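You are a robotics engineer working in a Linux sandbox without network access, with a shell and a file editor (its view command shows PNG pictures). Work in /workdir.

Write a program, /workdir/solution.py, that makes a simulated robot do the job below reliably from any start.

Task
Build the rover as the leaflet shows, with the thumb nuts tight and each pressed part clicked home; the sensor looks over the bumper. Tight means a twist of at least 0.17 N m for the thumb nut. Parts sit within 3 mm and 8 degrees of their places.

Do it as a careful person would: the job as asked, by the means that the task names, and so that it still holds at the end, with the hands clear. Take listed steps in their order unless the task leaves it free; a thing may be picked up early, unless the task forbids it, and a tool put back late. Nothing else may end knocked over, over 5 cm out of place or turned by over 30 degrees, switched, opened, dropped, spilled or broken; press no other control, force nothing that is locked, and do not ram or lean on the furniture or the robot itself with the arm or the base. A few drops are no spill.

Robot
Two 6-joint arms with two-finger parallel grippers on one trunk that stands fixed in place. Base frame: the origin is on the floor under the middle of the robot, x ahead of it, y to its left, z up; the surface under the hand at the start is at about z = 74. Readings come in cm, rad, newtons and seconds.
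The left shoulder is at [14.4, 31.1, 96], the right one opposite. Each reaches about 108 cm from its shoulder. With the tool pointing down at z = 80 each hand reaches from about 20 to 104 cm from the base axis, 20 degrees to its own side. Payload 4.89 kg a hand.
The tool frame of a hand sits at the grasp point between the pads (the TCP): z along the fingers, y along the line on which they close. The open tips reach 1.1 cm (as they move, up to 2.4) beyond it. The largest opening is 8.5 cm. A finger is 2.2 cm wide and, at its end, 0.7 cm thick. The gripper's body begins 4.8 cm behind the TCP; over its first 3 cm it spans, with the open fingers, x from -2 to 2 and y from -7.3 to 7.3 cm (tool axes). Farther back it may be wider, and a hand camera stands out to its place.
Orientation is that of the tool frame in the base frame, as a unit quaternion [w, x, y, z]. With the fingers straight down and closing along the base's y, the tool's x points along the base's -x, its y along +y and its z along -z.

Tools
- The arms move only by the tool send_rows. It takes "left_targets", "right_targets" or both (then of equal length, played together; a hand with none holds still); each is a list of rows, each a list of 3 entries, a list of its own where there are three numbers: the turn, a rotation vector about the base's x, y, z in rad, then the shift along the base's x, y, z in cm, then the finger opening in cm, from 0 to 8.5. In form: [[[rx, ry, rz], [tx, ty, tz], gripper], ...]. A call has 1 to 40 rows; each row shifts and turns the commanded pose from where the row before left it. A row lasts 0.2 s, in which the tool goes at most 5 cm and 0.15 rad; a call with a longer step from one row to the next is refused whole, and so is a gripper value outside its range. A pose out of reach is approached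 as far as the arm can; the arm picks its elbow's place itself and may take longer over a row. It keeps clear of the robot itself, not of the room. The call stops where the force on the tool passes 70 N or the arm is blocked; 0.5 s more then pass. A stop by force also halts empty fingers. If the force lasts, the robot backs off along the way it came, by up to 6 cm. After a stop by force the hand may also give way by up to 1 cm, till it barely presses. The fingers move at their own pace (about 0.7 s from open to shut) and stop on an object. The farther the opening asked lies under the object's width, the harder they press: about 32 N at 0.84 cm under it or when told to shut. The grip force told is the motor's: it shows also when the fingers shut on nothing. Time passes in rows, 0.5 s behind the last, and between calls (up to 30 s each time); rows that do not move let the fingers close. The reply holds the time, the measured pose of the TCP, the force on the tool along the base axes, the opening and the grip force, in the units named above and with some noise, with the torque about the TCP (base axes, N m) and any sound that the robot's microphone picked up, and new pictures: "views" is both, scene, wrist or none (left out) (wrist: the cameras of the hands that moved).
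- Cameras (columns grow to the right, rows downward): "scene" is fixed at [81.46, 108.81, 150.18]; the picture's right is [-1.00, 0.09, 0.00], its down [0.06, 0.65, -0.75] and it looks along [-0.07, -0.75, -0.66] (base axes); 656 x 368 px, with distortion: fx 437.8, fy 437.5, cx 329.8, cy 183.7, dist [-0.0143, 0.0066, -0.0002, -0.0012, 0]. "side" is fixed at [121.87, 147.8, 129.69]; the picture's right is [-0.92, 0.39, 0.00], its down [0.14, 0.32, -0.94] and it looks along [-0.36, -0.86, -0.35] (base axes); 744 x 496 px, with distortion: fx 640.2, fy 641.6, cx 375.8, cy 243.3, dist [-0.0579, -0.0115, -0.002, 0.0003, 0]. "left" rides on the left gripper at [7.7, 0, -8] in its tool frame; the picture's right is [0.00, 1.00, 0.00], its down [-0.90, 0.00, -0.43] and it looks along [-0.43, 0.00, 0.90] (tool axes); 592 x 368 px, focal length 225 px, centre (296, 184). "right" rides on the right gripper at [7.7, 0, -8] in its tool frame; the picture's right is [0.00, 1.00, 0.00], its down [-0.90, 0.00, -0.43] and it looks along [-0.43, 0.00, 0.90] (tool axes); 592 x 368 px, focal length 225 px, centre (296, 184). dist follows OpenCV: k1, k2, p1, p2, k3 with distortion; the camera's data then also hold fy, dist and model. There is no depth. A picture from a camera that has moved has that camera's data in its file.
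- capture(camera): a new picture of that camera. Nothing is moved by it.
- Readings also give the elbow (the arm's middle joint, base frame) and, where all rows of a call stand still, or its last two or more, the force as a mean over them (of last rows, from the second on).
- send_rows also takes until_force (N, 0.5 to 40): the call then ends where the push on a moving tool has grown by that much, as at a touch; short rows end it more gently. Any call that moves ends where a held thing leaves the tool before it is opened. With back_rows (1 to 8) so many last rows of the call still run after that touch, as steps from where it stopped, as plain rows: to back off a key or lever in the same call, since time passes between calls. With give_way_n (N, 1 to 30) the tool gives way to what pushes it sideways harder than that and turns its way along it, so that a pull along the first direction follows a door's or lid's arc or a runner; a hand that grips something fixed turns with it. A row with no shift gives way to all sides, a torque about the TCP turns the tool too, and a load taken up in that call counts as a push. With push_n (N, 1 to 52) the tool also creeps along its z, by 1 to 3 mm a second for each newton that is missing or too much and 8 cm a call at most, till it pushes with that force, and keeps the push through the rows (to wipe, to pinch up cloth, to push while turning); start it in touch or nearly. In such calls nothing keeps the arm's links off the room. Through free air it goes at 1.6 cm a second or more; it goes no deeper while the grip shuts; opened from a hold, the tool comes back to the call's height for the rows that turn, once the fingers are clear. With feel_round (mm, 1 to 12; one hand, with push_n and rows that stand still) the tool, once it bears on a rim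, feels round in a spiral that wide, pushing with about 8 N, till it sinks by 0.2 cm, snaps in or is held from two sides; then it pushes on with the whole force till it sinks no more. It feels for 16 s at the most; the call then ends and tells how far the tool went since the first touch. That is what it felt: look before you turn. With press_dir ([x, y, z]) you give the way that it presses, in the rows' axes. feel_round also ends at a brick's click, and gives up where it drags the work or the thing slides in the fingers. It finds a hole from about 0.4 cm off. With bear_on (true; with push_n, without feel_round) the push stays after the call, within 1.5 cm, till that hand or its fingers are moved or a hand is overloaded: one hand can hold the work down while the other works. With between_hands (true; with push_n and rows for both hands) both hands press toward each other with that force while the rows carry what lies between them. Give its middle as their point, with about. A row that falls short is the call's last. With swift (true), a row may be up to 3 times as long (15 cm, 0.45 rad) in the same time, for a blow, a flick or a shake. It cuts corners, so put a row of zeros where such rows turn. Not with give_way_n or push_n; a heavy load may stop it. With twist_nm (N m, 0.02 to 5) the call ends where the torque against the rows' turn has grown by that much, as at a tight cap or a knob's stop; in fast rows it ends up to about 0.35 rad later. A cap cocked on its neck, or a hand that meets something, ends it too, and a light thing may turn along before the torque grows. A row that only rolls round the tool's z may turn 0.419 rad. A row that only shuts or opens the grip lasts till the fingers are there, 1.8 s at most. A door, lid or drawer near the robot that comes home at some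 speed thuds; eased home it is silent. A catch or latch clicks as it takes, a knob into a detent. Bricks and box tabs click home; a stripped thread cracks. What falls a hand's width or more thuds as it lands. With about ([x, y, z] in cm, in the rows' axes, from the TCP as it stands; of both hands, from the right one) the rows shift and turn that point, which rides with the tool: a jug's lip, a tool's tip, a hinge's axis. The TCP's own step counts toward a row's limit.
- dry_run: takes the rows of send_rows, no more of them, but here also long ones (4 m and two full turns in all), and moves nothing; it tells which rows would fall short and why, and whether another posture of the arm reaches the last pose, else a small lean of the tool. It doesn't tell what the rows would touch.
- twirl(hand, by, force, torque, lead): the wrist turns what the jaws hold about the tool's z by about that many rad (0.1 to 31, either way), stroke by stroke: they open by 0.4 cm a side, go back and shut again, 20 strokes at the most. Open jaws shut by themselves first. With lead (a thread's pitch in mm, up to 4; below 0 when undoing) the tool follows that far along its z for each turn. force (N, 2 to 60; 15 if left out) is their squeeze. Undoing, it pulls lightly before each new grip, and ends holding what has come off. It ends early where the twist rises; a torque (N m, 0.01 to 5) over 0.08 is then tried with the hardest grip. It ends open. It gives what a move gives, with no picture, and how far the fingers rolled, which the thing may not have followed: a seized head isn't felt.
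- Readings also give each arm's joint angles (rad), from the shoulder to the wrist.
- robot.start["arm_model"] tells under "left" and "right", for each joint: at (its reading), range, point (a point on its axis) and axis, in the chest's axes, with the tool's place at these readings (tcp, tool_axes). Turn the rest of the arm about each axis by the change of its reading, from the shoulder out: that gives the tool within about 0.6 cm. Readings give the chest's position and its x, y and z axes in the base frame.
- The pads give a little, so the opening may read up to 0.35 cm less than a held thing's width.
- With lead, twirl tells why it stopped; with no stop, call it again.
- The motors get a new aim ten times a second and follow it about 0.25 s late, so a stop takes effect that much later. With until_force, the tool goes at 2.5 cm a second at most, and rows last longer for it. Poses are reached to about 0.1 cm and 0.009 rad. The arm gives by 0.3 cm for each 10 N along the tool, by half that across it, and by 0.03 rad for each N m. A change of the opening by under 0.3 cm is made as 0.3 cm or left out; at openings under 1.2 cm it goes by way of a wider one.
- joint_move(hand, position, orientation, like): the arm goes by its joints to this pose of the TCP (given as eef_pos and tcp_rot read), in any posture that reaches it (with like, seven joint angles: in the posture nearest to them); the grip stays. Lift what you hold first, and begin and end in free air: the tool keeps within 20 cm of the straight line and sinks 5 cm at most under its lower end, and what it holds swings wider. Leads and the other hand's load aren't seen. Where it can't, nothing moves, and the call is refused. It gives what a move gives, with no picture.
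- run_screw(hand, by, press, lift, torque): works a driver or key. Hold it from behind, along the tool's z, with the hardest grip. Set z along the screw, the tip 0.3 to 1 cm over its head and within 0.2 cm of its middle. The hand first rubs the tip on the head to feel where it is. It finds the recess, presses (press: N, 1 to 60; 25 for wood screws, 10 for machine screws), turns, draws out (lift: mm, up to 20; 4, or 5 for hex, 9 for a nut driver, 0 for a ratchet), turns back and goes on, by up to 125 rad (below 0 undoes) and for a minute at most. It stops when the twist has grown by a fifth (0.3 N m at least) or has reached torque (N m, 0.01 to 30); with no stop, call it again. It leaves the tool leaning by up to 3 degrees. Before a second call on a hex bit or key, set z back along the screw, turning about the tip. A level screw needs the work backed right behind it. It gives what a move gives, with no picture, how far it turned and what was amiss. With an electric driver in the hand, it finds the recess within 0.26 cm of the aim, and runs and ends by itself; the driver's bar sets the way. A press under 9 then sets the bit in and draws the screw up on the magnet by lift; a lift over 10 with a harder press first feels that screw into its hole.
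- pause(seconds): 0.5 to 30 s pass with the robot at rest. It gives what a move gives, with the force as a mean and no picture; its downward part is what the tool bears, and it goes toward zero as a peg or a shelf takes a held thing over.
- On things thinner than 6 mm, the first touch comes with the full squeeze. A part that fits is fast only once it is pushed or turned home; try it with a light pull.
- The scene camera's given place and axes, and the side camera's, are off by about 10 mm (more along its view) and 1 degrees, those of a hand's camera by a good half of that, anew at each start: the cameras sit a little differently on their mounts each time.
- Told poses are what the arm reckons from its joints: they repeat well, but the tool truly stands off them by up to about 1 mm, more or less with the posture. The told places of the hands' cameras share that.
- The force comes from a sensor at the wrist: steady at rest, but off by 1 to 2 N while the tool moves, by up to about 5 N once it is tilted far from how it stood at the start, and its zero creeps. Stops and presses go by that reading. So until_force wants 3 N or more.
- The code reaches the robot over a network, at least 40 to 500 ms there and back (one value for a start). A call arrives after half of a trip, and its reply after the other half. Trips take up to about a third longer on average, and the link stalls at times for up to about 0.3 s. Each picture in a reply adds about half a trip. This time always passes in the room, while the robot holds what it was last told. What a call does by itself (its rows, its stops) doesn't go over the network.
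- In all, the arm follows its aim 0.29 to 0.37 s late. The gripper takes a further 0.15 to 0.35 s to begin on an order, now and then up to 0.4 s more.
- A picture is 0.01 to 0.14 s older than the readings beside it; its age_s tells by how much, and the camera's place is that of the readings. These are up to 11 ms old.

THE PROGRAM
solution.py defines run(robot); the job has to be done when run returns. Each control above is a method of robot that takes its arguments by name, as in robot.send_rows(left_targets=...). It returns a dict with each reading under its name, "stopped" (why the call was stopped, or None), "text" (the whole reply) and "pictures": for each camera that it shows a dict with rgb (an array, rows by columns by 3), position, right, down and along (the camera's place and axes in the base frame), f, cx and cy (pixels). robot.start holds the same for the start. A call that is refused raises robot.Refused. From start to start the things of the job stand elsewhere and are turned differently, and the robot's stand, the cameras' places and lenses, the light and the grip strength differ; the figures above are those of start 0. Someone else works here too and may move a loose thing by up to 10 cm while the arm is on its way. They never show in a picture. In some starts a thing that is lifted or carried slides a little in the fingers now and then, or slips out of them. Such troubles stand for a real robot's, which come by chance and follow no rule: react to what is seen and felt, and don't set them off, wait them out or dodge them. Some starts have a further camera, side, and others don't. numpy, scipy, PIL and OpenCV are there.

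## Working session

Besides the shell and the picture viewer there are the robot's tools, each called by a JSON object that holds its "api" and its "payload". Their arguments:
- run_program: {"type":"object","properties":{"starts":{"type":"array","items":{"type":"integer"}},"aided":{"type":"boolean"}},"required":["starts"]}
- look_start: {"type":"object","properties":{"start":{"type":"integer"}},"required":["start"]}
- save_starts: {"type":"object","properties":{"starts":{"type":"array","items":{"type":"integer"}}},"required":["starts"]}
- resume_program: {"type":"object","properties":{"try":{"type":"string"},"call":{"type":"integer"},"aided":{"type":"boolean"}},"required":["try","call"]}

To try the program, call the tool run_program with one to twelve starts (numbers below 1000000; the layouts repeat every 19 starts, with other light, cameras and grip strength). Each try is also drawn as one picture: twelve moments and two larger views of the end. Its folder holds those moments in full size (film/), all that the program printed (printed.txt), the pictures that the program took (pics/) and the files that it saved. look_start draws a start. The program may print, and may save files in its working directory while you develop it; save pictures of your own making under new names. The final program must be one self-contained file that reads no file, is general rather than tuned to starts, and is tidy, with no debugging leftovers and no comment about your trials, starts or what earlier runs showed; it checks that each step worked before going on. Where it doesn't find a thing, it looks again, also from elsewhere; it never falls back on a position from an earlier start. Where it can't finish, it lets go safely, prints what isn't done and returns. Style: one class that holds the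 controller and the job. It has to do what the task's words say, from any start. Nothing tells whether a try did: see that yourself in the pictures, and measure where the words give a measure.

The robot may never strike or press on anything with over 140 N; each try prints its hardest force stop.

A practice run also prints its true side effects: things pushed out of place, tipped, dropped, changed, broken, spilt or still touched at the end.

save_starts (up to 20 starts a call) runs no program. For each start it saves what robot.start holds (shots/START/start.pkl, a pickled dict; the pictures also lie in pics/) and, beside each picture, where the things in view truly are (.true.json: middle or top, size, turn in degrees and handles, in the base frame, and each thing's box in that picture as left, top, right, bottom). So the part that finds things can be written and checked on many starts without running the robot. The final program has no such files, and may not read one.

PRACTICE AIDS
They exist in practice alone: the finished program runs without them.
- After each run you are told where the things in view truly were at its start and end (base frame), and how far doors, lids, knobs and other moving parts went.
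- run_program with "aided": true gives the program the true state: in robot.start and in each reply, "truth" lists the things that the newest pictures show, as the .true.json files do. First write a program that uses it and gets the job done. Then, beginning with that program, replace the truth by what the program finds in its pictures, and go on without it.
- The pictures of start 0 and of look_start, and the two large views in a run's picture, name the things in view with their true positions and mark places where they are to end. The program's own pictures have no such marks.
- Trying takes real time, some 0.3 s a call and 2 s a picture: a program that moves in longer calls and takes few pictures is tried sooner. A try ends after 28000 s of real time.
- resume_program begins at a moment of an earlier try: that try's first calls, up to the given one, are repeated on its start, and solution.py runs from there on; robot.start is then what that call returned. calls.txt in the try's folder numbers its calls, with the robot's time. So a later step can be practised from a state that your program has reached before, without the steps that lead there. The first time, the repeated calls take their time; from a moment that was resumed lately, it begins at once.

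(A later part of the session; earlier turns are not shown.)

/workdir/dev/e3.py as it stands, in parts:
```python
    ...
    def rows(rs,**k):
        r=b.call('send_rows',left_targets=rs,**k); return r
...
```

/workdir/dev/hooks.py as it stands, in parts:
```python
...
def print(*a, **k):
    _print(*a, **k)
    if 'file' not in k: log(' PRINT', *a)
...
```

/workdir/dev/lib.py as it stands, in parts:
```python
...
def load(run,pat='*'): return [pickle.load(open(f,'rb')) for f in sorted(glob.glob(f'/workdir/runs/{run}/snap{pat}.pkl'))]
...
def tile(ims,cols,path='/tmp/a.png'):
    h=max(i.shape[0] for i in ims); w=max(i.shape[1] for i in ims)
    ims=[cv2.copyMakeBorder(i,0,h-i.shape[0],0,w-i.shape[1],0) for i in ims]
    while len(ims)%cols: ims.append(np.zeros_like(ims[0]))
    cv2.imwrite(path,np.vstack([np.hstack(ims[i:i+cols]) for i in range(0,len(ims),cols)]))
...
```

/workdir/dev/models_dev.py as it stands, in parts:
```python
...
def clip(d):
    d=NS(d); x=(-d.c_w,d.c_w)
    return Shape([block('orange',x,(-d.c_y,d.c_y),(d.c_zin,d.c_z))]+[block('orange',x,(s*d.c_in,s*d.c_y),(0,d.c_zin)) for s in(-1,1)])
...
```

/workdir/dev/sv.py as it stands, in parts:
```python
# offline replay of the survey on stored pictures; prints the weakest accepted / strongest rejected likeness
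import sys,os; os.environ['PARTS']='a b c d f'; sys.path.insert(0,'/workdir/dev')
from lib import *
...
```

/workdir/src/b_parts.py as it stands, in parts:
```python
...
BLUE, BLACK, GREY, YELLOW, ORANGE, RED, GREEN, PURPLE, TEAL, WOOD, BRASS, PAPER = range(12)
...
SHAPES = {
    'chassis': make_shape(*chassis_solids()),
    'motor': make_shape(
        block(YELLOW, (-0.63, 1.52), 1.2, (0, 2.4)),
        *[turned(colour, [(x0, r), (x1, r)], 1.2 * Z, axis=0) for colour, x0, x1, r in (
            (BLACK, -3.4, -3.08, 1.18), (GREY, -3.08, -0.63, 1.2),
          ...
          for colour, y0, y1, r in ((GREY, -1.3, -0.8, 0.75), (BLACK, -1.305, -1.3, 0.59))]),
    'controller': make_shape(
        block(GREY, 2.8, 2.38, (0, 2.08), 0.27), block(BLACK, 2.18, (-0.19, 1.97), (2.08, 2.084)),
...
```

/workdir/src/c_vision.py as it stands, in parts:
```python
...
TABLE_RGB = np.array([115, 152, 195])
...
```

{"api": "run_program", "payload": {"starts": [143,148,132,157,150,152,130,104,145,155,48,51], "aided": true}}

```text
start 143: the program crashed; ended at 61 s after 22 calls; force stops 0; side effects: none; picture: runs/025_start143/film.png
truly, at the start (base frame, cm): rover chassis middle [80.9, 32.3, 77.4], turned -148.0 degrees; gear motor middle [91.9, 40.2, 75.2], turned 64.0 degrees; gear motor middle [103.9, 37.1, 75.2], turned 81.0 degrees; rover battery middle [102.5, 59.7, 75.1], turned -117.0 degrees; spacer middle [63.9, 36.6, 75.8], turned -148.0 degrees; spacer middle [60.6, 33.4, 75.8], turned -129.0 degrees; spacer middle [59.2, 25.8, 75.8], turned -127.0 degrees; rover deck middle [69.1, 18.7, 76.3], turned -132.0 degrees; motor clip middle [92.2, 51.3, 75.5], turned -122.0 degrees; rover wheel middle [112.7, 51.4, 77.6], turned -65.0 degrees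; motor clip middle [85.7, 50.4, 75.5], turned -147.0 degrees; rover wheel middle [107.5, 49.3, 77.6], turned -65.0 degrees; bumper middle [93.9, 61.1, 75.1], turned -133.0 degrees; thumb nut middle [53.0, 19.4, 74.6], turned -129.0 degrees; thumb nut middle [48.4, 12.3, 74.6], turned -132.0 degrees; thumb nut middle [46.8, 17.9, 74.6], turned -153.0 degrees
truly, at the end (base frame, cm): rover chassis middle [80.9, 32.3, 77.4], turned -148.0 degrees; gear motor middle [91.9, 40.2, 75.2], turned 64.0 degrees; gear motor middle [103.9, 37.1, 75.2], turned 81.0 degrees; rover battery middle [102.5, 59.7, 75.1], turned -117.0 degrees; spacer middle [63.9, 36.6, 75.8], turned -148.0 degrees; spacer middle [60.6, 33.4, 75.8], turned -129.0 degrees; spacer middle [59.2, 25.8, 75.8], turned -127.0 degrees; rover deck middle [69.1, 18.7, 76.3], turned -132.0 degrees; motor clip middle [92.2, 51.3, 75.5], turned -122.0 degrees; rover wheel middle [112.7, 51.4, 77.6], turned -65.0 degrees; motor clip middle [85.7, 50.4, 75.5], turned -147.0 degrees; rover wheel middle [107.5, 49.3, 77.6], turned -65.0 degrees; bumper middle [93.9, 61.1, 75.1], turned -133.0 degrees; thumb nut middle [53.0, 19.4, 74.6], turned -129.0 degrees; thumb nut middle [48.4, 12.3, 74.6], turned -132.0 degrees; thumb nut middle [46.8, 17.9, 74.6], turned -153.0 degrees
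survey no clip was found
Traceback (most recent call last):
  File "solution.py", line 1748, in run
    _save(b, 'survey')
    ~~~~~^^^^^^^^^^^^^
  File "solution.py", line 1725, in _save
    _pk.dump((d, _N['call']), open(f'state_{tag}.pkl', 'wb')); log(f"== {tag} after call {_N['call']} cpu {_time.process_time():.0f} wall {_time.time() - _T0:.0f}")
    ~~~~~~~~^^^^^^^^^^^^^^^^^^^^^^^^^^^^^^^^^^^^^^^^^^^^^^^^^
AttributeError: Can't get local object 'run.<locals>.look'

start 148: the program crashed; ended at 53 s after 18 calls; force stops 0; side effects: none; picture: runs/025_start148/film.png
truly, at the start (base frame, cm): rover chassis middle [82.7, 27.9, 77.4], turned -118.0 degrees; gear motor middle [90.4, 39.7, 75.2], turned 47.0 degrees; gear motor middle [101.6, 23.8, 75.2], turned 69.0 degrees; rover battery middle [101.1, 58.4, 75.1], turned -138.0 degrees; spacer middle [64.3, 35.3, 75.8], turned -138.0 degrees; spacer middle [55.7, 28.2, 75.8], turned -117.0 degrees; spacer middle [60.5, 32.3, 75.8], turned -151.0 degrees; rover deck middle [66.2, 15.7, 76.3], turned -131.0 degrees; motor clip middle [93.1, 48.3, 75.5], turned -134.0 degrees; rover wheel middle [108.7, 54.0, 77.6], turned -51.0 degrees; motor clip middle [98.7, 45.2, 75.5], turned -137.0 degrees; rover wheel middle [104.1, 50.7, 77.6], turned -51.0 degrees; bumper middle [84.7, 53.3, 75.1], turned -121.0 degrees; thumb nut middle [52.0, 16.8, 74.6], turned -136.0 degrees; thumb nut middle [46.1, 17.7, 74.6], turned -119.0 degrees; thumb nut middle [40.0, 7.9, 74.6], turned -167.0 degrees
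truly, at the end (base frame, cm): rover chassis middle [82.7, 27.9, 77.4], turned -118.0 degrees; gear motor middle [90.4, 39.7, 75.2], turned 47.0 degrees; gear motor middle [101.6, 23.8, 75.2], turned 69.0 degrees; rover battery middle [101.1, 58.4, 75.1], turned -138.0 degrees; spacer middle [64.3, 35.3, 75.8], turned -138.0 degrees; spacer middle [55.7, 28.2, 75.8], turned -117.0 degrees; spacer middle [60.5, 32.3, 75.8], turned -151.0 degrees; rover deck middle [66.2, 15.7, 76.3], turned -131.0 degrees; motor clip middle [93.1, 48.3, 75.5], turned -134.0 degrees; rover wheel middle [108.7, 54.0, 77.6], turned -51.0 degrees; motor clip middle [98.7, 45.2, 75.5], turned -137.0 degrees; rover wheel middle [104.1, 50.7, 77.6], turned -51.0 degrees; bumper middle [84.7, 53.3, 75.1], turned -121.0 degrees; thumb nut middle [52.0, 16.8, 74.6], turned -136.0 degrees; thumb nut middle [46.1, 17.7, 74.6], turned -119.0 degrees; thumb nut middle [40.0, 7.9, 74.6], turned -167.0 degrees
Traceback (most recent call last):
  File "solution.py", line 1748, in run
    _save(b, 'survey')
    ~~~~~^^^^^^^^^^^^^
  File "solution.py", line 1725, in _save
    _pk.dump((d, _N['call']), open(f'state_{tag}.pkl', 'wb')); log(f"== {tag} after call {_N['call']} cpu {_time.process_time():.0f} wall {_time.time() - _T0:.0f}")
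    ~~~~~~~~^^^^^^^^^^^^^^^^^^^^^^^^^^^^^^^^^^^^^^^^^^^^^^^^^
AttributeError: Can't get local object 'run.<locals>.look'

start 132: the program crashed; ended at 52 s after 22 calls; force stops 0; side effects: none; picture: runs/025_start132/film.png
truly, at the start (base frame, cm): rover chassis middle [81.9, 25.9, 77.4], turned -123.0 degrees; gear motor middle [94.6, 42.3, 75.2], turned 45.0 degrees; gear motor middle [101.8, 40.2, 75.2], turned 62.0 degrees; rover battery middle [98.9, 58.6, 75.1], turned -132.0 degrees; spacer middle [62.7, 34.9, 75.8], turned -109.0 degrees; spacer middle [60.7, 29.5, 75.8], turned -99.0 degrees; spacer middle [52.1, 24.5, 75.8], turned -147.0 degrees; rover deck middle [68.7, 17.8, 76.3], turned -135.0 degrees; motor clip middle [86.6, 40.2, 75.5], turned -150.0 degrees; rover wheel middle [107.6, 54.4, 77.6], turned -44.0 degrees; motor clip middle [92.6, 33.3, 75.5], turned -160.0 degrees; rover wheel middle [103.5, 50.6, 77.6], turned -44.0 degrees; bumper middle [94.1, 61.4, 75.1], turned -144.0 degrees; thumb nut middle [58.8, 14.9, 74.6], turned -158.0 degrees; thumb nut middle [50.9, 20.1, 74.6], turned -141.0 degrees; thumb nut middle [44.4, 14.2, 74.6], turned -157.0 degrees
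truly, at the end (base frame, cm): rover chassis middle [81.9, 25.9, 77.4], turned -123.0 degrees; gear motor middle [94.6, 42.3, 75.2], turned 45.0 degrees; gear motor middle [101.8, 40.2, 75.2], turned 62.0 degrees; rover battery middle [98.9, 58.6, 75.1], turned -132.0 degrees; spacer middle [62.7, 34.9, 75.8], turned -109.0 degrees; spacer middle [60.7, 29.5, 75.8], turned -99.0 degrees; spacer middle [52.1, 24.5, 75.8], turned -147.0 degrees; rover deck middle [68.7, 17.8, 76.3], turned -135.0 degrees; motor clip middle [86.6, 40.2, 75.5], turned -150.0 degrees; rover wheel middle [107.6, 54.4, 77.6], turned -44.0 degrees; motor clip middle [92.6, 33.3, 75.5], turned -160.0 degrees; rover wheel middle [103.5, 50.6, 77.6], turned -44.0 degrees; bumper middle [94.1, 61.4, 75.1], turned -144.0 degrees; thumb nut middle [58.8, 14.9, 74.6], turned -158.0 degrees; thumb nut middle [50.9, 20.1, 74.6], turned -141.0 degrees; thumb nut middle [44.4, 14.2, 74.6], turned -157.0 degrees
survey no bumper was found
Traceback (most recent call last):
  File "solution.py", line 1748, in run
    _save(b, 'survey')
    ~~~~~^^^^^^^^^^^^^
  File "solution.py", line 1725, in _save
    _pk.dump((d, _N['call']), open(f'state_{tag}.pkl', 'wb')); log(f"== {tag} after call {_N['call']} cpu {_time.process_time():.0f} wall {_time.time() - _T0:.0f}")
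    ~~~~~~~~^^^^^^^^^^^^^^^^^^^^^^^^^^^^^^^^^^^^^^^^^^^^^^^^^
AttributeError: Can't get local object 'run.<locals>.look'

start 157: the program crashed; ended at 54 s after 18 calls; force stops 0; side effects: none; picture: runs/025_start157/film.png
truly, at the start (base frame, cm): rover chassis middle [81.8, 32.7, 77.4], turned -139.0 degrees; gear motor middle [95.1, 27.9, 75.2], turned 35.0 degrees; gear motor middle [99.1, 36.5, 75.2], turned 58.0 degrees; rover battery middle [102.2, 58.8, 75.1], turned -111.0 degrees; spacer middle [63.5, 35.4, 75.8], turned -122.0 degrees; spacer middle [56.9, 27.8, 75.8], turned -103.0 degrees; spacer middle [60.3, 30.5, 75.8], turned -151.0 degrees; rover deck middle [70.6, 16.8, 76.3], turned -124.0 degrees; motor clip middle [92.7, 39.3, 75.5], turned -142.0 degrees; rover wheel middle [112.6, 56.3, 77.6], turned -38.0 degrees; motor clip middle [86.6, 43.3, 75.5], turned -99.0 degrees; rover wheel middle [108.8, 52.1, 77.6], turned -38.0 degrees; bumper middle [86.4, 53.0, 75.1], turned -121.0 degrees; thumb nut middle [52.9, 18.5, 74.6], turned -131.0 degrees; thumb nut middle [49.1, 14.7, 74.6], turned -140.0 degrees; thumb nut middle [41.9, 14.1, 74.6], turned -133.0 degrees
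truly, at the end (base frame, cm): rover chassis middle [81.8, 32.7, 77.4], turned -139.0 degrees; gear motor middle [95.1, 27.9, 75.2], turned 35.0 degrees; gear motor middle [99.1, 36.5, 75.2], turned 58.0 degrees; rover battery middle [102.2, 58.8, 75.1], turned -111.0 degrees; spacer middle [63.5, 35.4, 75.8], turned -122.0 degrees; spacer middle [56.9, 27.8, 75.8], turned -103.0 degrees; spacer middle [60.3, 30.5, 75.8], turned -151.0 degrees; rover deck middle [70.6, 16.8, 76.3], turned -124.0 degrees; motor clip middle [92.7, 39.3, 75.5], turned -142.0 degrees; rover wheel middle [112.6, 56.3, 77.6], turned -38.0 degrees; motor clip middle [86.6, 43.3, 75.5], turned -99.0 degrees; rover wheel middle [108.8, 52.1, 77.6], turned -38.0 degrees; bumper middle [86.4, 53.0, 75.1], turned -121.0 degrees; thumb nut middle [52.9, 18.5, 74.6], turned -131.0 degrees; thumb nut middle [49.1, 14.7, 74.6], turned -140.0 degrees; thumb nut middle [41.9, 14.1, 74.6], turned -133.0 degrees
Traceback (most recent call last):
  File "solution.py", line 1748, in run
    _save(b, 'survey')
    ~~~~~^^^^^^^^^^^^^
  File "solution.py", line 1725, in _save
    _pk.dump((d, _N['call']), open(f'state_{tag}.pkl', 'wb')); log(f"== {tag} after call {_N['call']} cpu {_time.process_time():.0f} wall {_time.time() - _T0:.0f}")
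    ~~~~~~~~^^^^^^^^^^^^^^^^^^^^^^^^^^^^^^^^^^^^^^^^^^^^^^^^^
AttributeError: Can't get local object 'run.<locals>.look'

start 150: the program crashed; ended at 53 s after 18 calls; force stops 0; side effects: none; picture: runs/025_start150/film.png
truly, at the start (base frame, cm): rover chassis middle [86.6, 28.3, 77.4], turned -168.0 degrees; gear motor middle [98.7, 45.3, 75.2], turned 41.0 degrees; gear motor middle [102.3, 40.6, 75.2], turned 20.0 degrees; rover battery middle [97.7, 56.3, 75.1], turned -152.0 degrees; spacer middle [69.0, 32.4, 75.8], turned -139.0 degrees; spacer middle [63.0, 31.6, 75.8], turned -105.0 degrees; spacer middle [54.2, 24.1, 75.8], turned -135.0 degrees; rover deck middle [69.1, 19.8, 76.3], turned -137.0 degrees; motor clip middle [91.9, 53.0, 75.5], turned -136.0 degrees; rover wheel middle [112.9, 54.5, 77.6], turned -66.0 degrees; motor clip middle [81.1, 45.1, 75.5], turned -125.0 degrees; rover wheel middle [107.7, 52.5, 77.6], turned -66.0 degrees; bumper middle [84.5, 54.2, 75.1], turned -150.0 degrees; thumb nut middle [50.5, 19.8, 74.6], turned -152.0 degrees; thumb nut middle [45.3, 16.1, 74.6], turned -137.0 degrees; thumb nut middle [41.7, 6.1, 74.6], turned -154.0 degrees
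truly, at the end (base frame, cm): rover chassis middle [86.6, 28.3, 77.4], turned -168.0 degrees; gear motor middle [98.7, 45.3, 75.2], turned 41.0 degrees; gear motor middle [102.3, 40.6, 75.2], turned 20.0 degrees; rover battery middle [97.7, 56.3, 75.1], turned -152.0 degrees; spacer middle [69.0, 32.4, 75.8], turned -139.0 degrees; spacer middle [63.0, 31.6, 75.8], turned -105.0 degrees; spacer middle [54.2, 24.1, 75.8], turned -135.0 degrees; rover deck middle [69.1, 19.8, 76.3], turned -137.0 degrees; motor clip middle [91.9, 53.0, 75.5], turned -136.0 degrees; rover wheel middle [112.9, 54.5, 77.6], turned -66.0 degrees; motor clip middle [81.1, 45.1, 75.5], turned -125.0 degrees; rover wheel middle [107.7, 52.5, 77.6], turned -66.0 degrees; bumper middle [84.5, 54.2, 75.1], turned -150.0 degrees; thumb nut middle [50.5, 19.8, 74.6], turned -152.0 degrees; thumb nut middle [45.3, 16.1, 74.6], turned -137.0 degrees; thumb nut middle [41.7, 6.1, 74.6], turned -154.0 degrees
Traceback (most recent call last):
  File "solution.py", line 1748, in run
    _save(b, 'survey')
    ~~~~~^^^^^^^^^^^^^
  File "solution.py", line 1725, in _save
    _pk.dump((d, _N['call']), open(f'state_{tag}.pkl', 'wb')); log(f"== {tag} after call {_N['call']} cpu {_time.process_time():.0f} wall {_time.time() - _T0:.0f}")
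    ~~~~~~~~^^^^^^^^^^^^^^^^^^^^^^^^^^^^^^^^^^^^^^^^^^^^^^^^^
AttributeError: Can't get local object 'run.<locals>.look'

start 152: the program crashed; ended at 58 s after 18 calls; force stops 0; side effects: none; picture: runs/025_start152/film.png
truly, at the start (base frame, cm): rover chassis middle [82.7, 34.1, 77.4], turned -110.0 degrees; gear motor middle [94.0, 44.2, 75.2], turned 45.0 degrees; gear motor middle [100.0, 42.1, 75.2], turned 25.0 degrees; rover battery middle [105.6, 60.3, 75.1], turned -142.0 degrees; spacer middle [70.2, 27.2, 75.8], turned -119.0 degrees; spacer middle [63.1, 30.2, 75.8], turned -102.0 degrees; spacer middle [65.8, 19.4, 75.8], turned -105.0 degrees; rover deck middle [73.5, 9.7, 76.3], turned -152.0 degrees; motor clip middle [93.7, 54.7, 75.5], turned -135.0 degrees; rover wheel middle [112.0, 52.5, 77.6], turned -57.0 degrees; motor clip middle [88.6, 49.9, 75.5], turned -134.0 degrees; rover wheel middle [107.2, 49.8, 77.6], turned -57.0 degrees; bumper middle [84.8, 55.6, 75.1], turned -143.0 degrees; thumb nut middle [50.5, 19.6, 74.6], turned -167.0 degrees; thumb nut middle [52.9, 10.6, 74.6], turned -155.0 degrees; thumb nut middle [44.8, 14.6, 74.6], turned -106.0 degrees
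truly, at the end (base frame, cm): rover chassis middle [82.7, 34.1, 77.4], turned -110.0 degrees; gear motor middle [94.0, 44.2, 75.2], turned 45.0 degrees; gear motor middle [100.0, 42.1, 75.2], turned 25.0 degrees; rover battery middle [105.6, 60.3, 75.1], turned -142.0 degrees; spacer middle [70.2, 27.2, 75.8], turned -119.0 degrees; spacer middle [63.1, 30.2, 75.8], turned -102.0 degrees; spacer middle [65.8, 19.4, 75.8], turned -105.0 degrees; rover deck middle [73.5, 9.7, 76.3], turned -152.0 degrees; motor clip middle [93.7, 54.7, 75.5], turned -135.0 degrees; rover wheel middle [112.0, 52.5, 77.6], turned -57.0 degrees; motor clip middle [88.6, 49.9, 75.5], turned -134.0 degrees; rover wheel middle [107.2, 49.8, 77.6], turned -57.0 degrees; bumper middle [84.8, 55.6, 75.1], turned -143.0 degrees; thumb nut middle [50.5, 19.6, 74.6], turned -167.0 degrees; thumb nut middle [52.9, 10.6, 74.6], turned -155.0 degrees; thumb nut middle [44.8, 14.6, 74.6], turned -106.0 degrees
Traceback (most recent call last):
  File "solution.py", line 1748, in run
    _save(b, 'survey')
    ~~~~~^^^^^^^^^^^^^
  File "solution.py", line 1725, in _save
    _pk.dump((d, _N['call']), open(f'state_{tag}.pkl', 'wb')); log(f"== {tag} after call {_N['call']} cpu {_time.process_time():.0f} wall {_time.time() - _T0:.0f}")
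    ~~~~~~~~^^^^^^^^^^^^^^^^^^^^^^^^^^^^^^^^^^^^^^^^^^^^^^^^^
AttributeError: Can't get local object 'run.<locals>.look'

start 130: the program crashed; ended at 53 s after 18 calls; force stops 0; side effects: none; picture: runs/025_start130/film.png
truly, at the start (base frame, cm): rover chassis middle [85.6, 29.7, 77.4], turned -121.0 degrees; gear motor middle [96.6, 42.9, 75.2], turned 57.0 degrees; gear motor middle [102.0, 35.5, 75.2], turned 48.0 degrees; rover battery middle [100.3, 59.8, 75.1], turned -99.0 degrees; spacer middle [65.0, 28.3, 75.8], turned -126.0 degrees; spacer middle [66.2, 36.2, 75.8], turned -148.0 degrees; spacer middle [55.7, 27.3, 75.8], turned -159.0 degrees; rover deck middle [70.7, 17.8, 76.3], turned -131.0 degrees; motor clip middle [95.4, 49.8, 75.5], turned -132.0 degrees; rover wheel middle [111.2, 56.1, 77.6], turned -19.0 degrees; motor clip middle [88.1, 43.3, 75.5], turned -158.0 degrees; rover wheel middle [109.0, 50.9, 77.6], turned -19.0 degrees; bumper middle [88.5, 55.6, 75.1], turned -136.0 degrees; thumb nut middle [50.1, 20.1, 74.6], turned -150.0 degrees; thumb nut middle [46.0, 15.2, 74.6], turned -118.0 degrees; thumb nut middle [42.7, 9.8, 74.6], turned -142.0 degrees
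truly, at the end (base frame, cm): rover chassis middle [85.6, 29.7, 77.4], turned -121.0 degrees; gear motor middle [96.6, 42.9, 75.2], turned 57.0 degrees; gear motor middle [102.0, 35.5, 75.2], turned 48.0 degrees; rover battery middle [100.3, 59.8, 75.1], turned -99.0 degrees; spacer middle [65.0, 28.3, 75.8], turned -126.0 degrees; spacer middle [66.2, 36.2, 75.8], turned -148.0 degrees; spacer middle [55.7, 27.3, 75.8], turned -159.0 degrees; rover deck middle [70.7, 17.8, 76.3], turned -131.0 degrees; motor clip middle [95.4, 49.8, 75.5], turned -132.0 degrees; rover wheel middle [111.2, 56.1, 77.6], turned -19.0 degrees; motor clip middle [88.1, 43.3, 75.5], turned -158.0 degrees; rover wheel middle [109.0, 50.9, 77.6], turned -19.0 degrees; bumper middle [88.5, 55.6, 75.1], turned -136.0 degrees; thumb nut middle [50.1, 20.1, 74.6], turned -150.0 degrees; thumb nut middle [46.0, 15.2, 74.6], turned -118.0 degrees; thumb nut middle [42.7, 9.8, 74.6], turned -142.0 degrees
Traceback (most recent call last):
  File "solution.py", line 1748, in run
    _save(b, 'survey')
    ~~~~~^^^^^^^^^^^^^
  File "solution.py", line 1725, in _save
    _pk.dump((d, _N['call']), open(f'state_{tag}.pkl', 'wb')); log(f"== {tag} after call {_N['call']} cpu {_time.process_time():.0f} wall {_time.time() - _T0:.0f}")
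    ~~~~~~~~^^^^^^^^^^^^^^^^^^^^^^^^^^^^^^^^^^^^^^^^^^^^^^^^^
AttributeError: Can't get local object 'run.<locals>.look'

start 104: the program crashed; ended at 55 s after 18 calls; force stops 0; side effects: none; picture: runs/025_start104/film.png
truly, at the start (base frame, cm): rover chassis middle [83.1, 27.1, 77.4], turned -153.0 degrees; gear motor middle [97.7, 32.4, 75.2], turned 19.0 degrees; gear motor middle [102.4, 42.5, 75.2], turned 59.0 degrees; rover battery middle [100.8, 59.2, 75.1], turned -160.0 degrees; spacer middle [64.8, 32.0, 75.8], turned -155.0 degrees; spacer middle [62.7, 24.0, 75.8], turned -118.0 degrees; spacer middle [54.9, 24.7, 75.8], turned -125.0 degrees; rover deck middle [69.0, 14.1, 76.3], turned -126.0 degrees; motor clip middle [94.9, 48.0, 75.5], turned -122.0 degrees; rover wheel middle [112.4, 55.2, 77.6], turned -32.0 degrees; motor clip middle [87.4, 49.9, 75.5], turned -138.0 degrees; rover wheel middle [109.1, 50.6, 77.6], turned -32.0 degrees; bumper middle [84.0, 55.3, 75.1], turned -126.0 degrees; thumb nut middle [51.3, 18.5, 74.6], turned -157.0 degrees; thumb nut middle [57.4, 18.9, 74.6], turned -145.0 degrees; thumb nut middle [43.4, 7.9, 74.6], turned -154.0 degrees
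truly, at the end (base frame, cm): rover chassis middle [83.1, 27.1, 77.4], turned -153.0 degrees; gear motor middle [97.7, 32.4, 75.2], turned 19.0 degrees; gear motor middle [102.4, 42.5, 75.2], turned 59.0 degrees; rover battery middle [100.8, 59.2, 75.1], turned -160.0 degrees; spacer middle [64.8, 32.0, 75.8], turned -155.0 degrees; spacer middle [62.7, 24.0, 75.8], turned -118.0 degrees; spacer middle [54.9, 24.7, 75.8], turned -125.0 degrees; rover deck middle [69.0, 14.1, 76.3], turned -126.0 degrees; motor clip middle [94.9, 48.0, 75.5], turned -122.0 degrees; rover wheel middle [112.4, 55.2, 77.6], turned -32.0 degrees; motor clip middle [87.4, 49.9, 75.5], turned -138.0 degrees; rover wheel middle [109.1, 50.6, 77.6], turned -32.0 degrees; bumper middle [84.0, 55.3, 75.1], turned -126.0 degrees; thumb nut middle [51.3, 18.5, 74.6], turned -157.0 degrees; thumb nut middle [57.4, 18.9, 74.6], turned -145.0 degrees; thumb nut middle [43.4, 7.9, 74.6], turned -154.0 degrees
Traceback (most recent call last):
  File "solution.py", line 1748, in run
    _save(b, 'survey')
    ~~~~~^^^^^^^^^^^^^
  File "solution.py", line 1725, in _save
    _pk.dump((d, _N['call']), open(f'state_{tag}.pkl', 'wb')); log(f"== {tag} after call {_N['call']} cpu {_time.process_time():.0f} wall {_time.time() - _T0:.0f}")
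    ~~~~~~~~^^^^^^^^^^^^^^^^^^^^^^^^^^^^^^^^^^^^^^^^^^^^^^^^^
AttributeError: Can't get local object 'run.<locals>.look'

start 145: the program crashed; ended at 67 s after 18 calls; force stops 0; side effects: none; picture: runs/025_start145/film.png
truly, at the start (base frame, cm): rover chassis middle [79.8, 31.9, 77.4], turned -118.0 degrees; gear motor middle [97.1, 45.1, 75.2], turned 62.0 degrees; gear motor middle [103.8, 40.3, 75.2], turned 77.0 degrees; rover battery middle [100.9, 58.5, 75.1], turned -144.0 degrees; spacer middle [69.1, 27.2, 75.8], turned -136.0 degrees; spacer middle [64.4, 29.4, 75.8], turned -125.0 degrees; spacer middle [57.5, 23.7, 75.8], turned -173.0 degrees; rover deck middle [66.7, 16.3, 76.3], turned -133.0 degrees; motor clip middle [95.6, 37.6, 75.5], turned -142.0 degrees; rover wheel middle [111.5, 53.1, 77.6], turned -71.0 degrees; motor clip middle [89.4, 42.3, 75.5], turned -115.0 degrees; rover wheel middle [106.1, 51.6, 77.6], turned -71.0 degrees; bumper middle [84.2, 52.1, 75.1], turned -108.0 degrees; thumb nut middle [50.9, 20.6, 74.6], turned -142.0 degrees; thumb nut middle [45.3, 16.0, 74.6], turned -144.0 degrees; thumb nut middle [47.5, 11.4, 74.6], turned -136.0 degrees
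truly, at the end (base frame, cm): rover chassis middle [79.8, 31.9, 77.4], turned -118.0 degrees; gear motor middle [97.1, 45.1, 75.2], turned 62.0 degrees; gear motor middle [103.8, 40.3, 75.2], turned 77.0 degrees; rover battery middle [100.9, 58.5, 75.1], turned -144.0 degrees; spacer middle [69.1, 27.2, 75.8], turned -136.0 degrees; spacer middle [64.4, 29.4, 75.8], turned -125.0 degrees; spacer middle [57.5, 23.7, 75.8], turned -173.0 degrees; rover deck middle [66.7, 16.3, 76.3], turned -133.0 degrees; motor clip middle [95.6, 37.6, 75.5], turned -142.0 degrees; rover wheel middle [111.5, 53.1, 77.6], turned -71.0 degrees; motor clip middle [89.4, 42.3, 75.5], turned -115.0 degrees; rover wheel middle [106.1, 51.6, 77.6], turned -71.0 degrees; bumper middle [84.2, 52.1, 75.1], turned -108.0 degrees; thumb nut middle [50.9, 20.6, 74.6], turned -142.0 degrees; thumb nut middle [45.3, 16.0, 74.6], turned -144.0 degrees; thumb nut middle [47.5, 11.4, 74.6], turned -136.0 degrees
Traceback (most recent call last):
  File "solution.py", line 1748, in run
    _save(b, 'survey')
    ~~~~~^^^^^^^^^^^^^
  File "solution.py", line 1725, in _save
    _pk.dump((d, _N['call']), open(f'state_{tag}.pkl', 'wb')); log(f"== {tag} after call {_N['call']} cpu {_time.process_time():.0f} wall {_time.time() - _T0:.0f}")
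    ~~~~~~~~^^^^^^^^^^^^^^^^^^^^^^^^^^^^^^^^^^^^^^^^^^^^^^^^^
AttributeError: Can't get local object 'run.<locals>.look'

start 155: the program crashed; ended at 53 s after 18 calls; force stops 0; side effects: none; picture: runs/025_start155/film.png
truly, at the start (base frame, cm): rover chassis middle [81.5, 32.4, 77.4], turned -145.0 degrees; gear motor middle [95.4, 43.5, 75.2], turned 63.0 degrees; gear motor middle [105.0, 38.9, 75.2], turned 45.0 degrees; rover battery middle [99.1, 56.3, 75.1], turned -139.0 degrees; spacer middle [64.9, 35.4, 75.8], turned -103.0 degrees; spacer middle [58.1, 27.6, 75.8], turned -113.0 degrees; spacer middle [53.0, 24.7, 75.8], turned -131.0 degrees; rover deck middle [70.2, 19.7, 76.3], turned -155.0 degrees; motor clip middle [87.7, 40.5, 75.5], turned -136.0 degrees; rover wheel middle [113.0, 53.5, 77.6], turned -62.0 degrees; motor clip middle [96.1, 35.2, 75.5], turned -154.0 degrees; rover wheel middle [107.9, 51.2, 77.6], turned -62.0 degrees; bumper middle [89.6, 58.7, 75.1], turned -148.0 degrees; thumb nut middle [50.7, 18.8, 74.6], turned -149.0 degrees; thumb nut middle [47.2, 14.3, 74.6], turned -129.0 degrees; thumb nut middle [45.7, 8.7, 74.6], turned -127.0 degrees
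truly, at the end (base frame, cm): rover chassis middle [81.5, 32.4, 77.4], turned -145.0 degrees; gear motor middle [95.4, 43.5, 75.2], turned 63.0 degrees; gear motor middle [105.0, 38.9, 75.2], turned 45.0 degrees; rover battery middle [99.1, 56.3, 75.1], turned -139.0 degrees; spacer middle [64.9, 35.4, 75.8], turned -103.0 degrees; spacer middle [58.1, 27.6, 75.8], turned -113.0 degrees; spacer middle [53.0, 24.7, 75.8], turned -131.0 degrees; rover deck middle [70.2, 19.7, 76.3], turned -155.0 degrees; motor clip middle [87.7, 40.5, 75.5], turned -136.0 degrees; rover wheel middle [113.0, 53.5, 77.6], turned -62.0 degrees; motor clip middle [96.1, 35.2, 75.5], turned -154.0 degrees; rover wheel middle [107.9, 51.2, 77.6], turned -62.0 degrees; bumper middle [89.6, 58.7, 75.1], turned -148.0 degrees; thumb nut middle [50.7, 18.8, 74.6], turned -149.0 degrees; thumb nut middle [47.2, 14.3, 74.6], turned -129.0 degrees; thumb nut middle [45.7, 8.7, 74.6], turned -127.0 degrees
Traceback (most recent call last):
  File "solution.py", line 1748, in run
    _save(b, 'survey')
    ~~~~~^^^^^^^^^^^^^
  File "solution.py", line 1725, in _save
    _pk.dump((d, _N['call']), open(f'state_{tag}.pkl', 'wb')); log(f"== {tag} after call {_N['call']} cpu {_time.process_time():.0f} wall {_time.time() - _T0:.0f}")
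    ~~~~~~~~^^^^^^^^^^^^^^^^^^^^^^^^^^^^^^^^^^^^^^^^^^^^^^^^^
AttributeError: Can't get local object 'run.<locals>.look'

start 48: the program crashed; ended at 47 s after 22 calls; force stops 0; side effects: none; picture: runs/025_start48/film.png
truly, at the start (base frame, cm): rover chassis middle [80.9, 32.3, 77.4], turned -148.0 degrees; gear motor middle [91.9, 40.2, 75.2], turned 64.0 degrees; gear motor middle [103.9, 37.1, 75.2], turned 81.0 degrees; rover battery middle [102.5, 59.7, 75.1], turned -117.0 degrees; spacer middle [63.9, 36.6, 75.8], turned -148.0 degrees; spacer middle [60.6, 33.4, 75.8], turned -129.0 degrees; spacer middle [59.2, 25.8, 75.8], turned -127.0 degrees; rover deck middle [69.1, 18.7, 76.3], turned -132.0 degrees; motor clip middle [92.2, 51.3, 75.5], turned -122.0 degrees; rover wheel middle [112.7, 51.4, 77.6], turned -65.0 degrees; motor clip middle [85.7, 50.4, 75.5], turned -147.0 degrees; rover wheel middle [107.5, 49.3, 77.6], turned -65.0 degrees; bumper middle [93.9, 61.1, 75.1], turned -133.0 degrees; thumb nut middle [53.0, 19.4, 74.6], turned -129.0 degrees; thumb nut middle [48.4, 12.3, 74.6], turned -132.0 degrees; thumb nut middle [46.8, 17.9, 74.6], turned -153.0 degrees
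truly, at the end (base frame, cm): rover chassis middle [80.9, 32.3, 77.4], turned -148.0 degrees; gear motor middle [91.9, 40.2, 75.2], turned 64.0 degrees; gear motor middle [103.9, 37.1, 75.2], turned 81.0 degrees; rover battery middle [102.5, 59.7, 75.1], turned -117.0 degrees; spacer middle [63.9, 36.6, 75.8], turned -148.0 degrees; spacer middle [60.6, 33.4, 75.8], turned -129.0 degrees; spacer middle [59.2, 25.8, 75.8], turned -127.0 degrees; rover deck middle [69.1, 18.7, 76.3], turned -132.0 degrees; motor clip middle [92.2, 51.3, 75.5], turned -122.0 degrees; rover wheel middle [112.7, 51.4, 77.6], turned -65.0 degrees; motor clip middle [85.7, 50.4, 75.5], turned -147.0 degrees; rover wheel middle [107.5, 49.3, 77.6], turned -65.0 degrees; bumper middle [93.9, 61.1, 75.1], turned -133.0 degrees; thumb nut middle [53.0, 19.4, 74.6], turned -129.0 degrees; thumb nut middle [48.4, 12.3, 74.6], turned -132.0 degrees; thumb nut middle [46.8, 17.9, 74.6], turned -153.0 degrees
survey no full rack was found
Traceback (most recent call last):
  File "solution.py", line 1748, in run
    _save(b, 'survey')
    ~~~~~^^^^^^^^^^^^^
  File "solution.py", line 1725, in _save
    _pk.dump((d, _N['call']), open(f'state_{tag}.pkl', 'wb')); log(f"== {tag} after call {_N['call']} cpu {_time.process_time():.0f} wall {_time.time() - _T0:.0f}")
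    ~~~~~~~~^^^^^^^^^^^^^^^^^^^^^^^^^^^^^^^^^^^^^^^^^^^^^^^^^
AttributeError: Can't get local object 'run.<locals>.look'

start 51: the program crashed; ended at 57 s after 18 calls; force stops 0; side effects: none; picture: runs/025_start51/film.png
truly, at the start (base frame, cm): rover chassis middle [83.0, 27.7, 77.4], turned -117.0 degrees; gear motor middle [101.1, 30.7, 75.2], turned 25.0 degrees; gear motor middle [94.6, 40.4, 75.2], turned 65.0 degrees; rover battery middle [101.0, 54.7, 75.1], turned -142.0 degrees; spacer middle [68.8, 33.1, 75.8], turned -112.0 degrees; spacer middle [60.7, 32.7, 75.8], turned -114.0 degrees; spacer middle [55.3, 24.9, 75.8], turned -134.0 degrees; rover deck middle [66.4, 17.5, 76.3], turned -151.0 degrees; motor clip middle [81.8, 51.1, 75.5], turned -165.0 degrees; rover wheel middle [111.1, 53.1, 77.6], turned -37.0 degrees; motor clip middle [82.2, 44.6, 75.5], turned -139.0 degrees; rover wheel middle [107.4, 48.8, 77.6], turned -37.0 degrees; bumper middle [91.3, 62.4, 75.1], turned -140.0 degrees; thumb nut middle [50.3, 19.3, 74.6], turned -122.0 degrees; thumb nut middle [45.6, 17.3, 74.6], turned -140.0 degrees; thumb nut middle [42.1, 4.3, 74.6], turned -154.0 degrees
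truly, at the end (base frame, cm): rover chassis middle [83.0, 27.7, 77.4], turned -117.0 degrees; gear motor middle [101.1, 30.7, 75.2], turned 25.0 degrees; gear motor middle [94.6, 40.4, 75.2], turned 65.0 degrees; rover battery middle [101.0, 54.7, 75.1], turned -142.0 degrees; spacer middle [68.8, 33.1, 75.8], turned -112.0 degrees; spacer middle [60.7, 32.7, 75.8], turned -114.0 degrees; spacer middle [55.3, 24.9, 75.8], turned -134.0 degrees; rover deck middle [66.4, 17.5, 76.3], turned -151.0 degrees; motor clip middle [81.8, 51.1, 75.5], turned -165.0 degrees; rover wheel middle [111.1, 53.1, 77.6], turned -37.0 degrees; motor clip middle [82.2, 44.6, 75.5], turned -139.0 degrees; rover wheel middle [107.4, 48.8, 77.6], turned -37.0 degrees; bumper middle [91.3, 62.4, 75.1], turned -140.0 degrees; thumb nut middle [50.3, 19.3, 74.6], turned -122.0 degrees; thumb nut middle [45.6, 17.3, 74.6], turned -140.0 degrees; thumb nut middle [42.1, 4.3, 74.6], turned -154.0 degrees
Traceback (most recent call last):
  File "solution.py", line 1748, in run
    _save(b, 'survey')
    ~~~~~^^^^^^^^^^^^^
  File "solution.py", line 1725, in _save
    _pk.dump((d, _N['call']), open(f'state_{tag}.pkl', 'wb')); log(f"== {tag} after call {_N['call']} cpu {_time.process_time():.0f} wall {_time.time() - _T0:.0f}")
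    ~~~~~~~~^^^^^^^^^^^^^^^^^^^^^^^^^^^^^^^^^^^^^^^^^^^^^^^^^
AttributeError: Can't get local object 'run.<locals>.look'
```

```bash
cd /workdir; cat > /tmp/raw.py <<'E'
import pickle,sys,glob,cv2,numpy as np
ims=[]
for a in sys.argv[1:]:
    r,n=a.split(':'); p=pickle.load(open(glob.glob(f'/workdir/runs/{r}/s{int(n):04d}.pkl')[0],'rb'))
    ims.append(cv2.putText(np.ascontiguousarray(cv2.imdecode(p['jpg'],1)[...,::-1]),a,(4,14),0,.5,(0,255,255),1))
while len(ims)%2: ims.append(ims[0]*0)
cv2.imwrite('/tmp/a.png',np.vstack([np.hstack(ims[i:i+2]) for i in range(0,len(ims),2)]))
E
ls runs/025_start143/*.pkl runs/025_start132/*.pkl | tr '\n' ' '; python3 /tmp/raw.py 025_start143:4 025_start143:10 025_start132:4 025_start132:10 025_start48:4 025_start157:4
```

```text
runs/025_start132/s0004.pkl runs/025_start132/s0006.pkl runs/025_start132/s0008.pkl runs/025_start132/s0010.pkl runs/025_start132/s0012.pkl runs/025_start132/s0014.pkl runs/025_start132/s0016.pkl runs/025_start132/s0018.pkl runs/025_start132/s0020.pkl runs/025_start132/s0022.pkl runs/025_start132/state_survey.pkl runs/025_start143/s0004.pkl runs/025_start143/s0006.pkl runs/025_start143/s0008.pkl runs/025_start143/s0010.pkl runs/025_start143/s0012.pkl runs/025_start143/s0014.pkl runs/025_start143/s0016.pkl runs/025_start143/s0018.pkl runs/025_start143/s0020.pkl runs/025_start143/s0022.pkl runs/025_start143/state_survey.pkl 
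```

View /tmp/a.png

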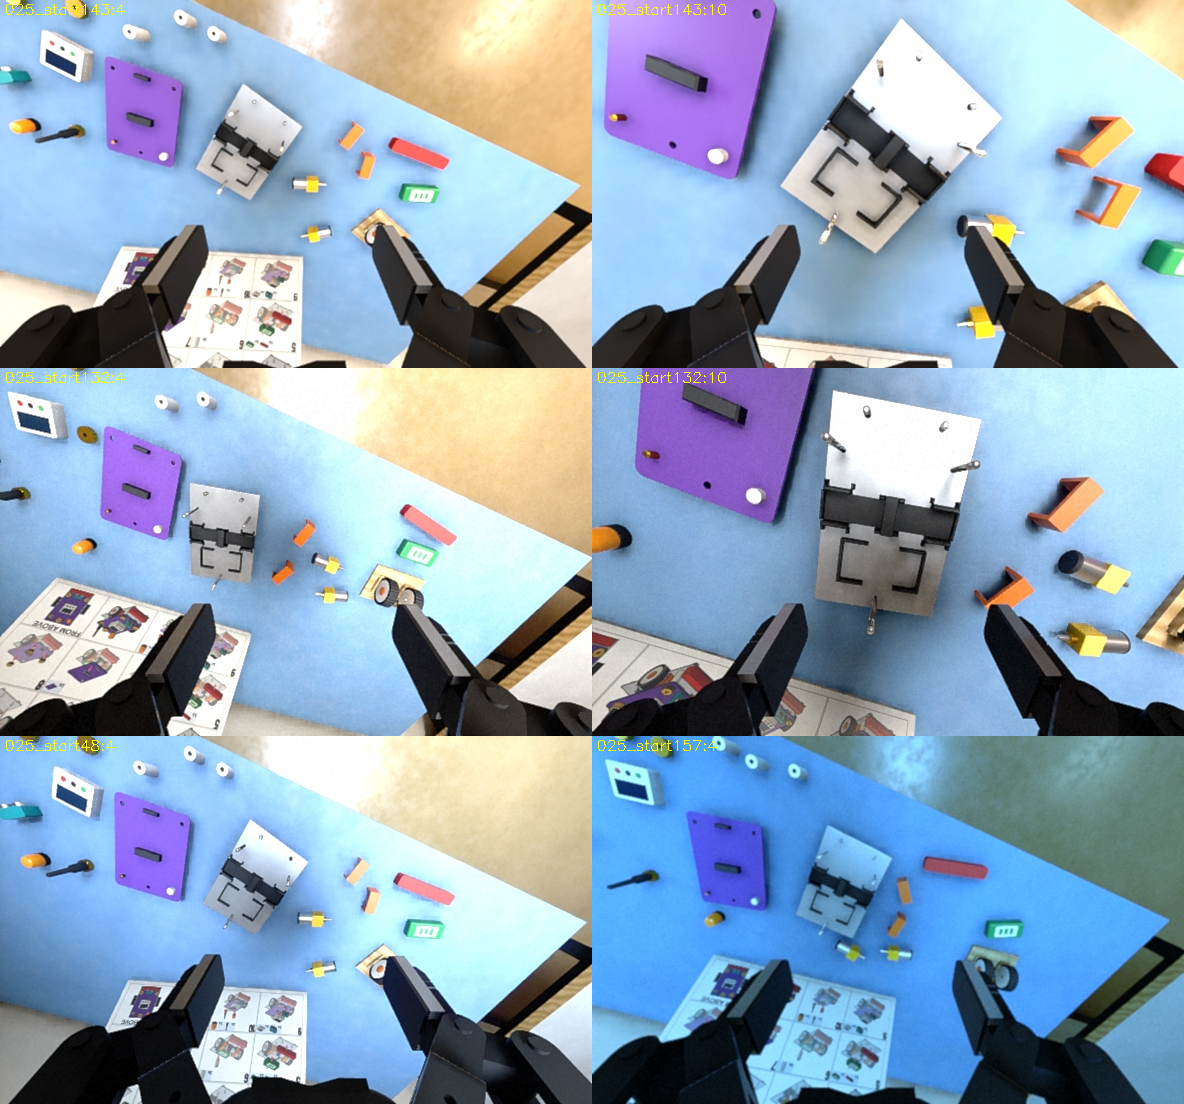

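```bash
cd /workdir; sed -i "s/if '021_start48' not in d and '021_start51' not in d/if d[-11:] not in ('021_start48','021_start51','020_start26','020_start37')/" dev/ds.py; time OMP_NUM_THREADS=1 python3 dev/ds.py 020 021 025 2>&1 | tail -32 | cut -c1-150
```

```text
('020_start19', 8, '')
('020_start24', 8, '')
('020_start28', 8, '')
('020_start35', 8, '')
('021_start39', 8, '')
('021_start40', 8, '')
('021_start41', 8, '')
('021_start42', 8, '')
('021_start44', 8, '')
('021_start46', 8, '')
('021_start49', 8, '')
('021_start50', 8, '')
('021_start52', 8, '')
('021_start53', 8, '')
('025_start104', 8, '')
('025_start130', 8, '')
('025_start132', 10, '')
('025_start143', 10, '')
('025_start145', 8, '')
('025_start148', 8, '')
('025_start150', 8, '')
('025_start152', 8, '')
('025_start155', 8, '')
('025_start157', 8, '')
('025_start48', 10, 'clip0.19')
('025_start51', 8, '')
real	4m46.599s
user	6m53.084s
sys	2m8.052s
```

```bash
cd /workdir; cat > /tmp/px.py <<'E'
import sys,os; os.environ['PARTS']='a b c'; sys.path.insert(0,'/workdir/dev')
from lib import *
rng=np.random.default_rng(0); rows=[]; KS=list(SHAPES)
for f in sorted(glob.glob('/workdir/data/*.pkl')):
    D=pickle.load(open(f,'rb')); n=int(f.split('/')[-1][:-4]); out=[]
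    for j,(p,(lab,idx)) in enumerate(zip(D['ps'],D['labs'])):
        rgb=cv2.imdecode(p['jpg'],1); key=np.int16(lab)+16*np.where(lab==BLUE,0,idx).astype(np.int16); key=np.float32(key)
        core=(cv2.erode(key,np.ones((3,3)))==cv2.dilate(key,np.ones((3,3))))&(lab>=0)
        tab=rgb[core&(lab==BLUE)]; ok=tab.max(1)<248
        out.append(f'{np.median(tab,0).astype(int)}{1-ok.mean():.1f}' if j in(0,1,3) else '')
        for k in np.unique(key[core]):
            v,u=np.nonzero(core&(key==k)); s=rng.permutation(len(v))[:(600 if k==0 else 60)]; v,u=v[s],u[s]
            kind=KS.index(D['things'][int(k)//16-1][0]) if k>0 else -1
            rows.append(np.c_[np.full(len(v),n),np.full(len(v),j),np.full(len(v),kind),lab[v,u],v,u,rgb[v,u]])
    print(n,*out)
np.save('/tmp/px.npy',np.vstack(rows).astype(np.int16))
E
python3 /tmp/px.py | sed 's/  */ /g'; python3 -c "import matplotlib; print(matplotlib.__version__)"
```

```text
104 [112 152 205]0.0 [125 173 237]0.4 [100 135 180]0.0 
130 [ 89 126 171]0.0 [ 91 128 175]0.0 [ 90 125 170]0.0 
132 [161 206 251]0.6 [155 197 244]0.5 [139 177 219]0.3 
143 [155 194 236]0.3 [151 191 236]0.3 [166 207 248]0.5 
145 [102 125 154]0.0 [109 134 166]0.0 [ 98 118 145]0.0 
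148 [136 183 238]0.3 [150 204 254]0.7 [143 192 247]0.5 
150 [ 79 104 129]0.0 [104 136 168]0.0 [ 86 113 141]0.0 
152 [121 167 219]0.1 [150 206 254]0.7 [123 168 218]0.1 
155 [110 160 210]0.1 [101 146 194]0.0 [100 144 187]0.0 
157 [ 73 151 240]0.4 [ 71 148 239]0.4 [ 73 152 239]0.4 
19 [138 184 239]0.4 [140 192 250]0.5 [139 184 237]0.4 
24 [107 145 187]0.0 [132 176 229]0.3 [115 152 195]0.1 
28 [102 142 181]0.0 [103 147 188]0.0 [102 144 180]0.0 
35 [132 168 217]0.1 [150 190 246]0.5 [134 167 215]0.1 
39 [ 87 116 146]0.0 [107 143 182]0.0 [ 89 117 146]0.0 
40 [ 79 105 133]0.0 [ 98 129 163]0.0 [ 91 120 149]0.0 
41 [123 159 204]0.0 [127 165 213]0.0 [116 150 190]0.0 
42 [108 144 189]0.0 [120 161 212]0.0 [102 135 176]0.0 
44 [114 149 195]0.0 [120 160 213]0.0 [103 135 176]0.0 
46 [102 139 175]0.0 [120 163 208]0.0 [104 143 180]0.0 
48 [148 203 255]0.8 [180 240 254]0.7 [140 193 254]0.7 
49 [101 134 171]0.0 [133 173 218]0.2 [109 142 180]0.0 
50 [ 96 120 151]0.0 [ 94 119 151]0.0 [ 96 120 149]0.0 
51 [104 155 217]0.1 [110 165 232]0.3 [ 93 141 196]0.0 
52 [140 187 232]0.3 [136 183 230]0.0 [124 165 205]0.2 
53 [128 171 229]0.2 [148 195 253]0.6 [131 173 228]0.3 Traceback (most recent call last):
  File "<string>", line 1, in <module>
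    import matplotlib; print(matplotlib.__version__)
    ^^^^^^^^^^^^^^^^^
ModuleNotFoundError: No module named 'matplotlib'
```

```bash
cd /workdir; cat > /tmp/sc.py <<'E'
import sys,os; os.environ['PARTS']='a b c'; sys.path.insert(0,'/workdir/dev')
from lib import *
A=np.load('/tmp/px.npy').astype(int); KS=list(SHAPES); rgb=A[:,6:].astype(float); clip=rgb>=250; X_=rgb.copy()
for key in np.unique(A[:,0]*100+A[:,1]):
    s=A[:,0]*100+A[:,1]==key; t=s&(A[:,3]==0); ok=t&~clip.any(1)
    g=TABLE_RGB/np.median(rgb[ok if ok.sum()>30 else t],0); g*=115/np.median(rgb[t,0]*g[0]); X_[s]=rgb[s]*g
    X_[s]=np.where(clip[s].all(1)[:,None],X_[s].max(1)[:,None],X_[s])
hsv=cv2.cvtColor(np.float32(X_[None]/255),cv2.COLOR_RGB2HSV)[0]
sets=[('table',-1,BLUE),('spacer','spacer',GREY),('chassis g','chassis',GREY),('ctrl','controller',GREY),('motor g','motor',GREY),('motor y','motor',YELLOW),('clip','clip',ORANGE),('beacon','beacon',ORANGE),('bumper','bumper',RED),('battery','battery',GREEN),('sensor','sensor',TEAL),('deck','deck',PURPLE),('rack','rack',WOOD),('nut','nut',BRASS),('chassis k','chassis',BLACK),('wheel k','wheel',BLACK)]
ims=[]
for name,k,c in sets:
    s=(A[:,2]==(KS.index(k) if k!=-1 else -1))&(A[:,3]==c); im=np.zeros((300,300,3),np.float32)
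    h,sa,v=hsv[s].T; u=(150+145*sa*np.cos(np.radians(h))).astype(int); w=(150-145*sa*np.sin(np.radians(h))).astype(int)
    if c==BLACK: u=np.clip(v*300,0,299).astype(int); w=(299-sa*290).astype(int)
    n=clip[s].sum(1); np.add.at(im,(w,u,np.minimum(n,2)*0+np.array([1,2,0,0])[n]),1)
    im=np.uint8(np.clip(cv2.GaussianBlur(im,(0,0),.7)*6e6/s.sum(),0,255)**.5*16-.1)
    if c!=BLACK:
        for r in(.25,.5,.75,1): cv2.circle(im,(150,150),int(145*r),(70,70,70),1)
        for a in range(0,360,30): cv2.line(im,(150,150),(int(150+145*np.cos(np.radians(a))),int(150-145*np.sin(np.radians(a)))),(50,50,50),1)
    cv2.putText(im,f'{name} v{np.percentile(v,3):.2f}-{np.percentile(v,97):.2f} c{(n>0).mean():.2f}',(2,12),0,.42,(255,255,255),1); ims.append(im)
tile(ims,4)
E
python3 /tmp/sc.py
```

```text
(no output)
```

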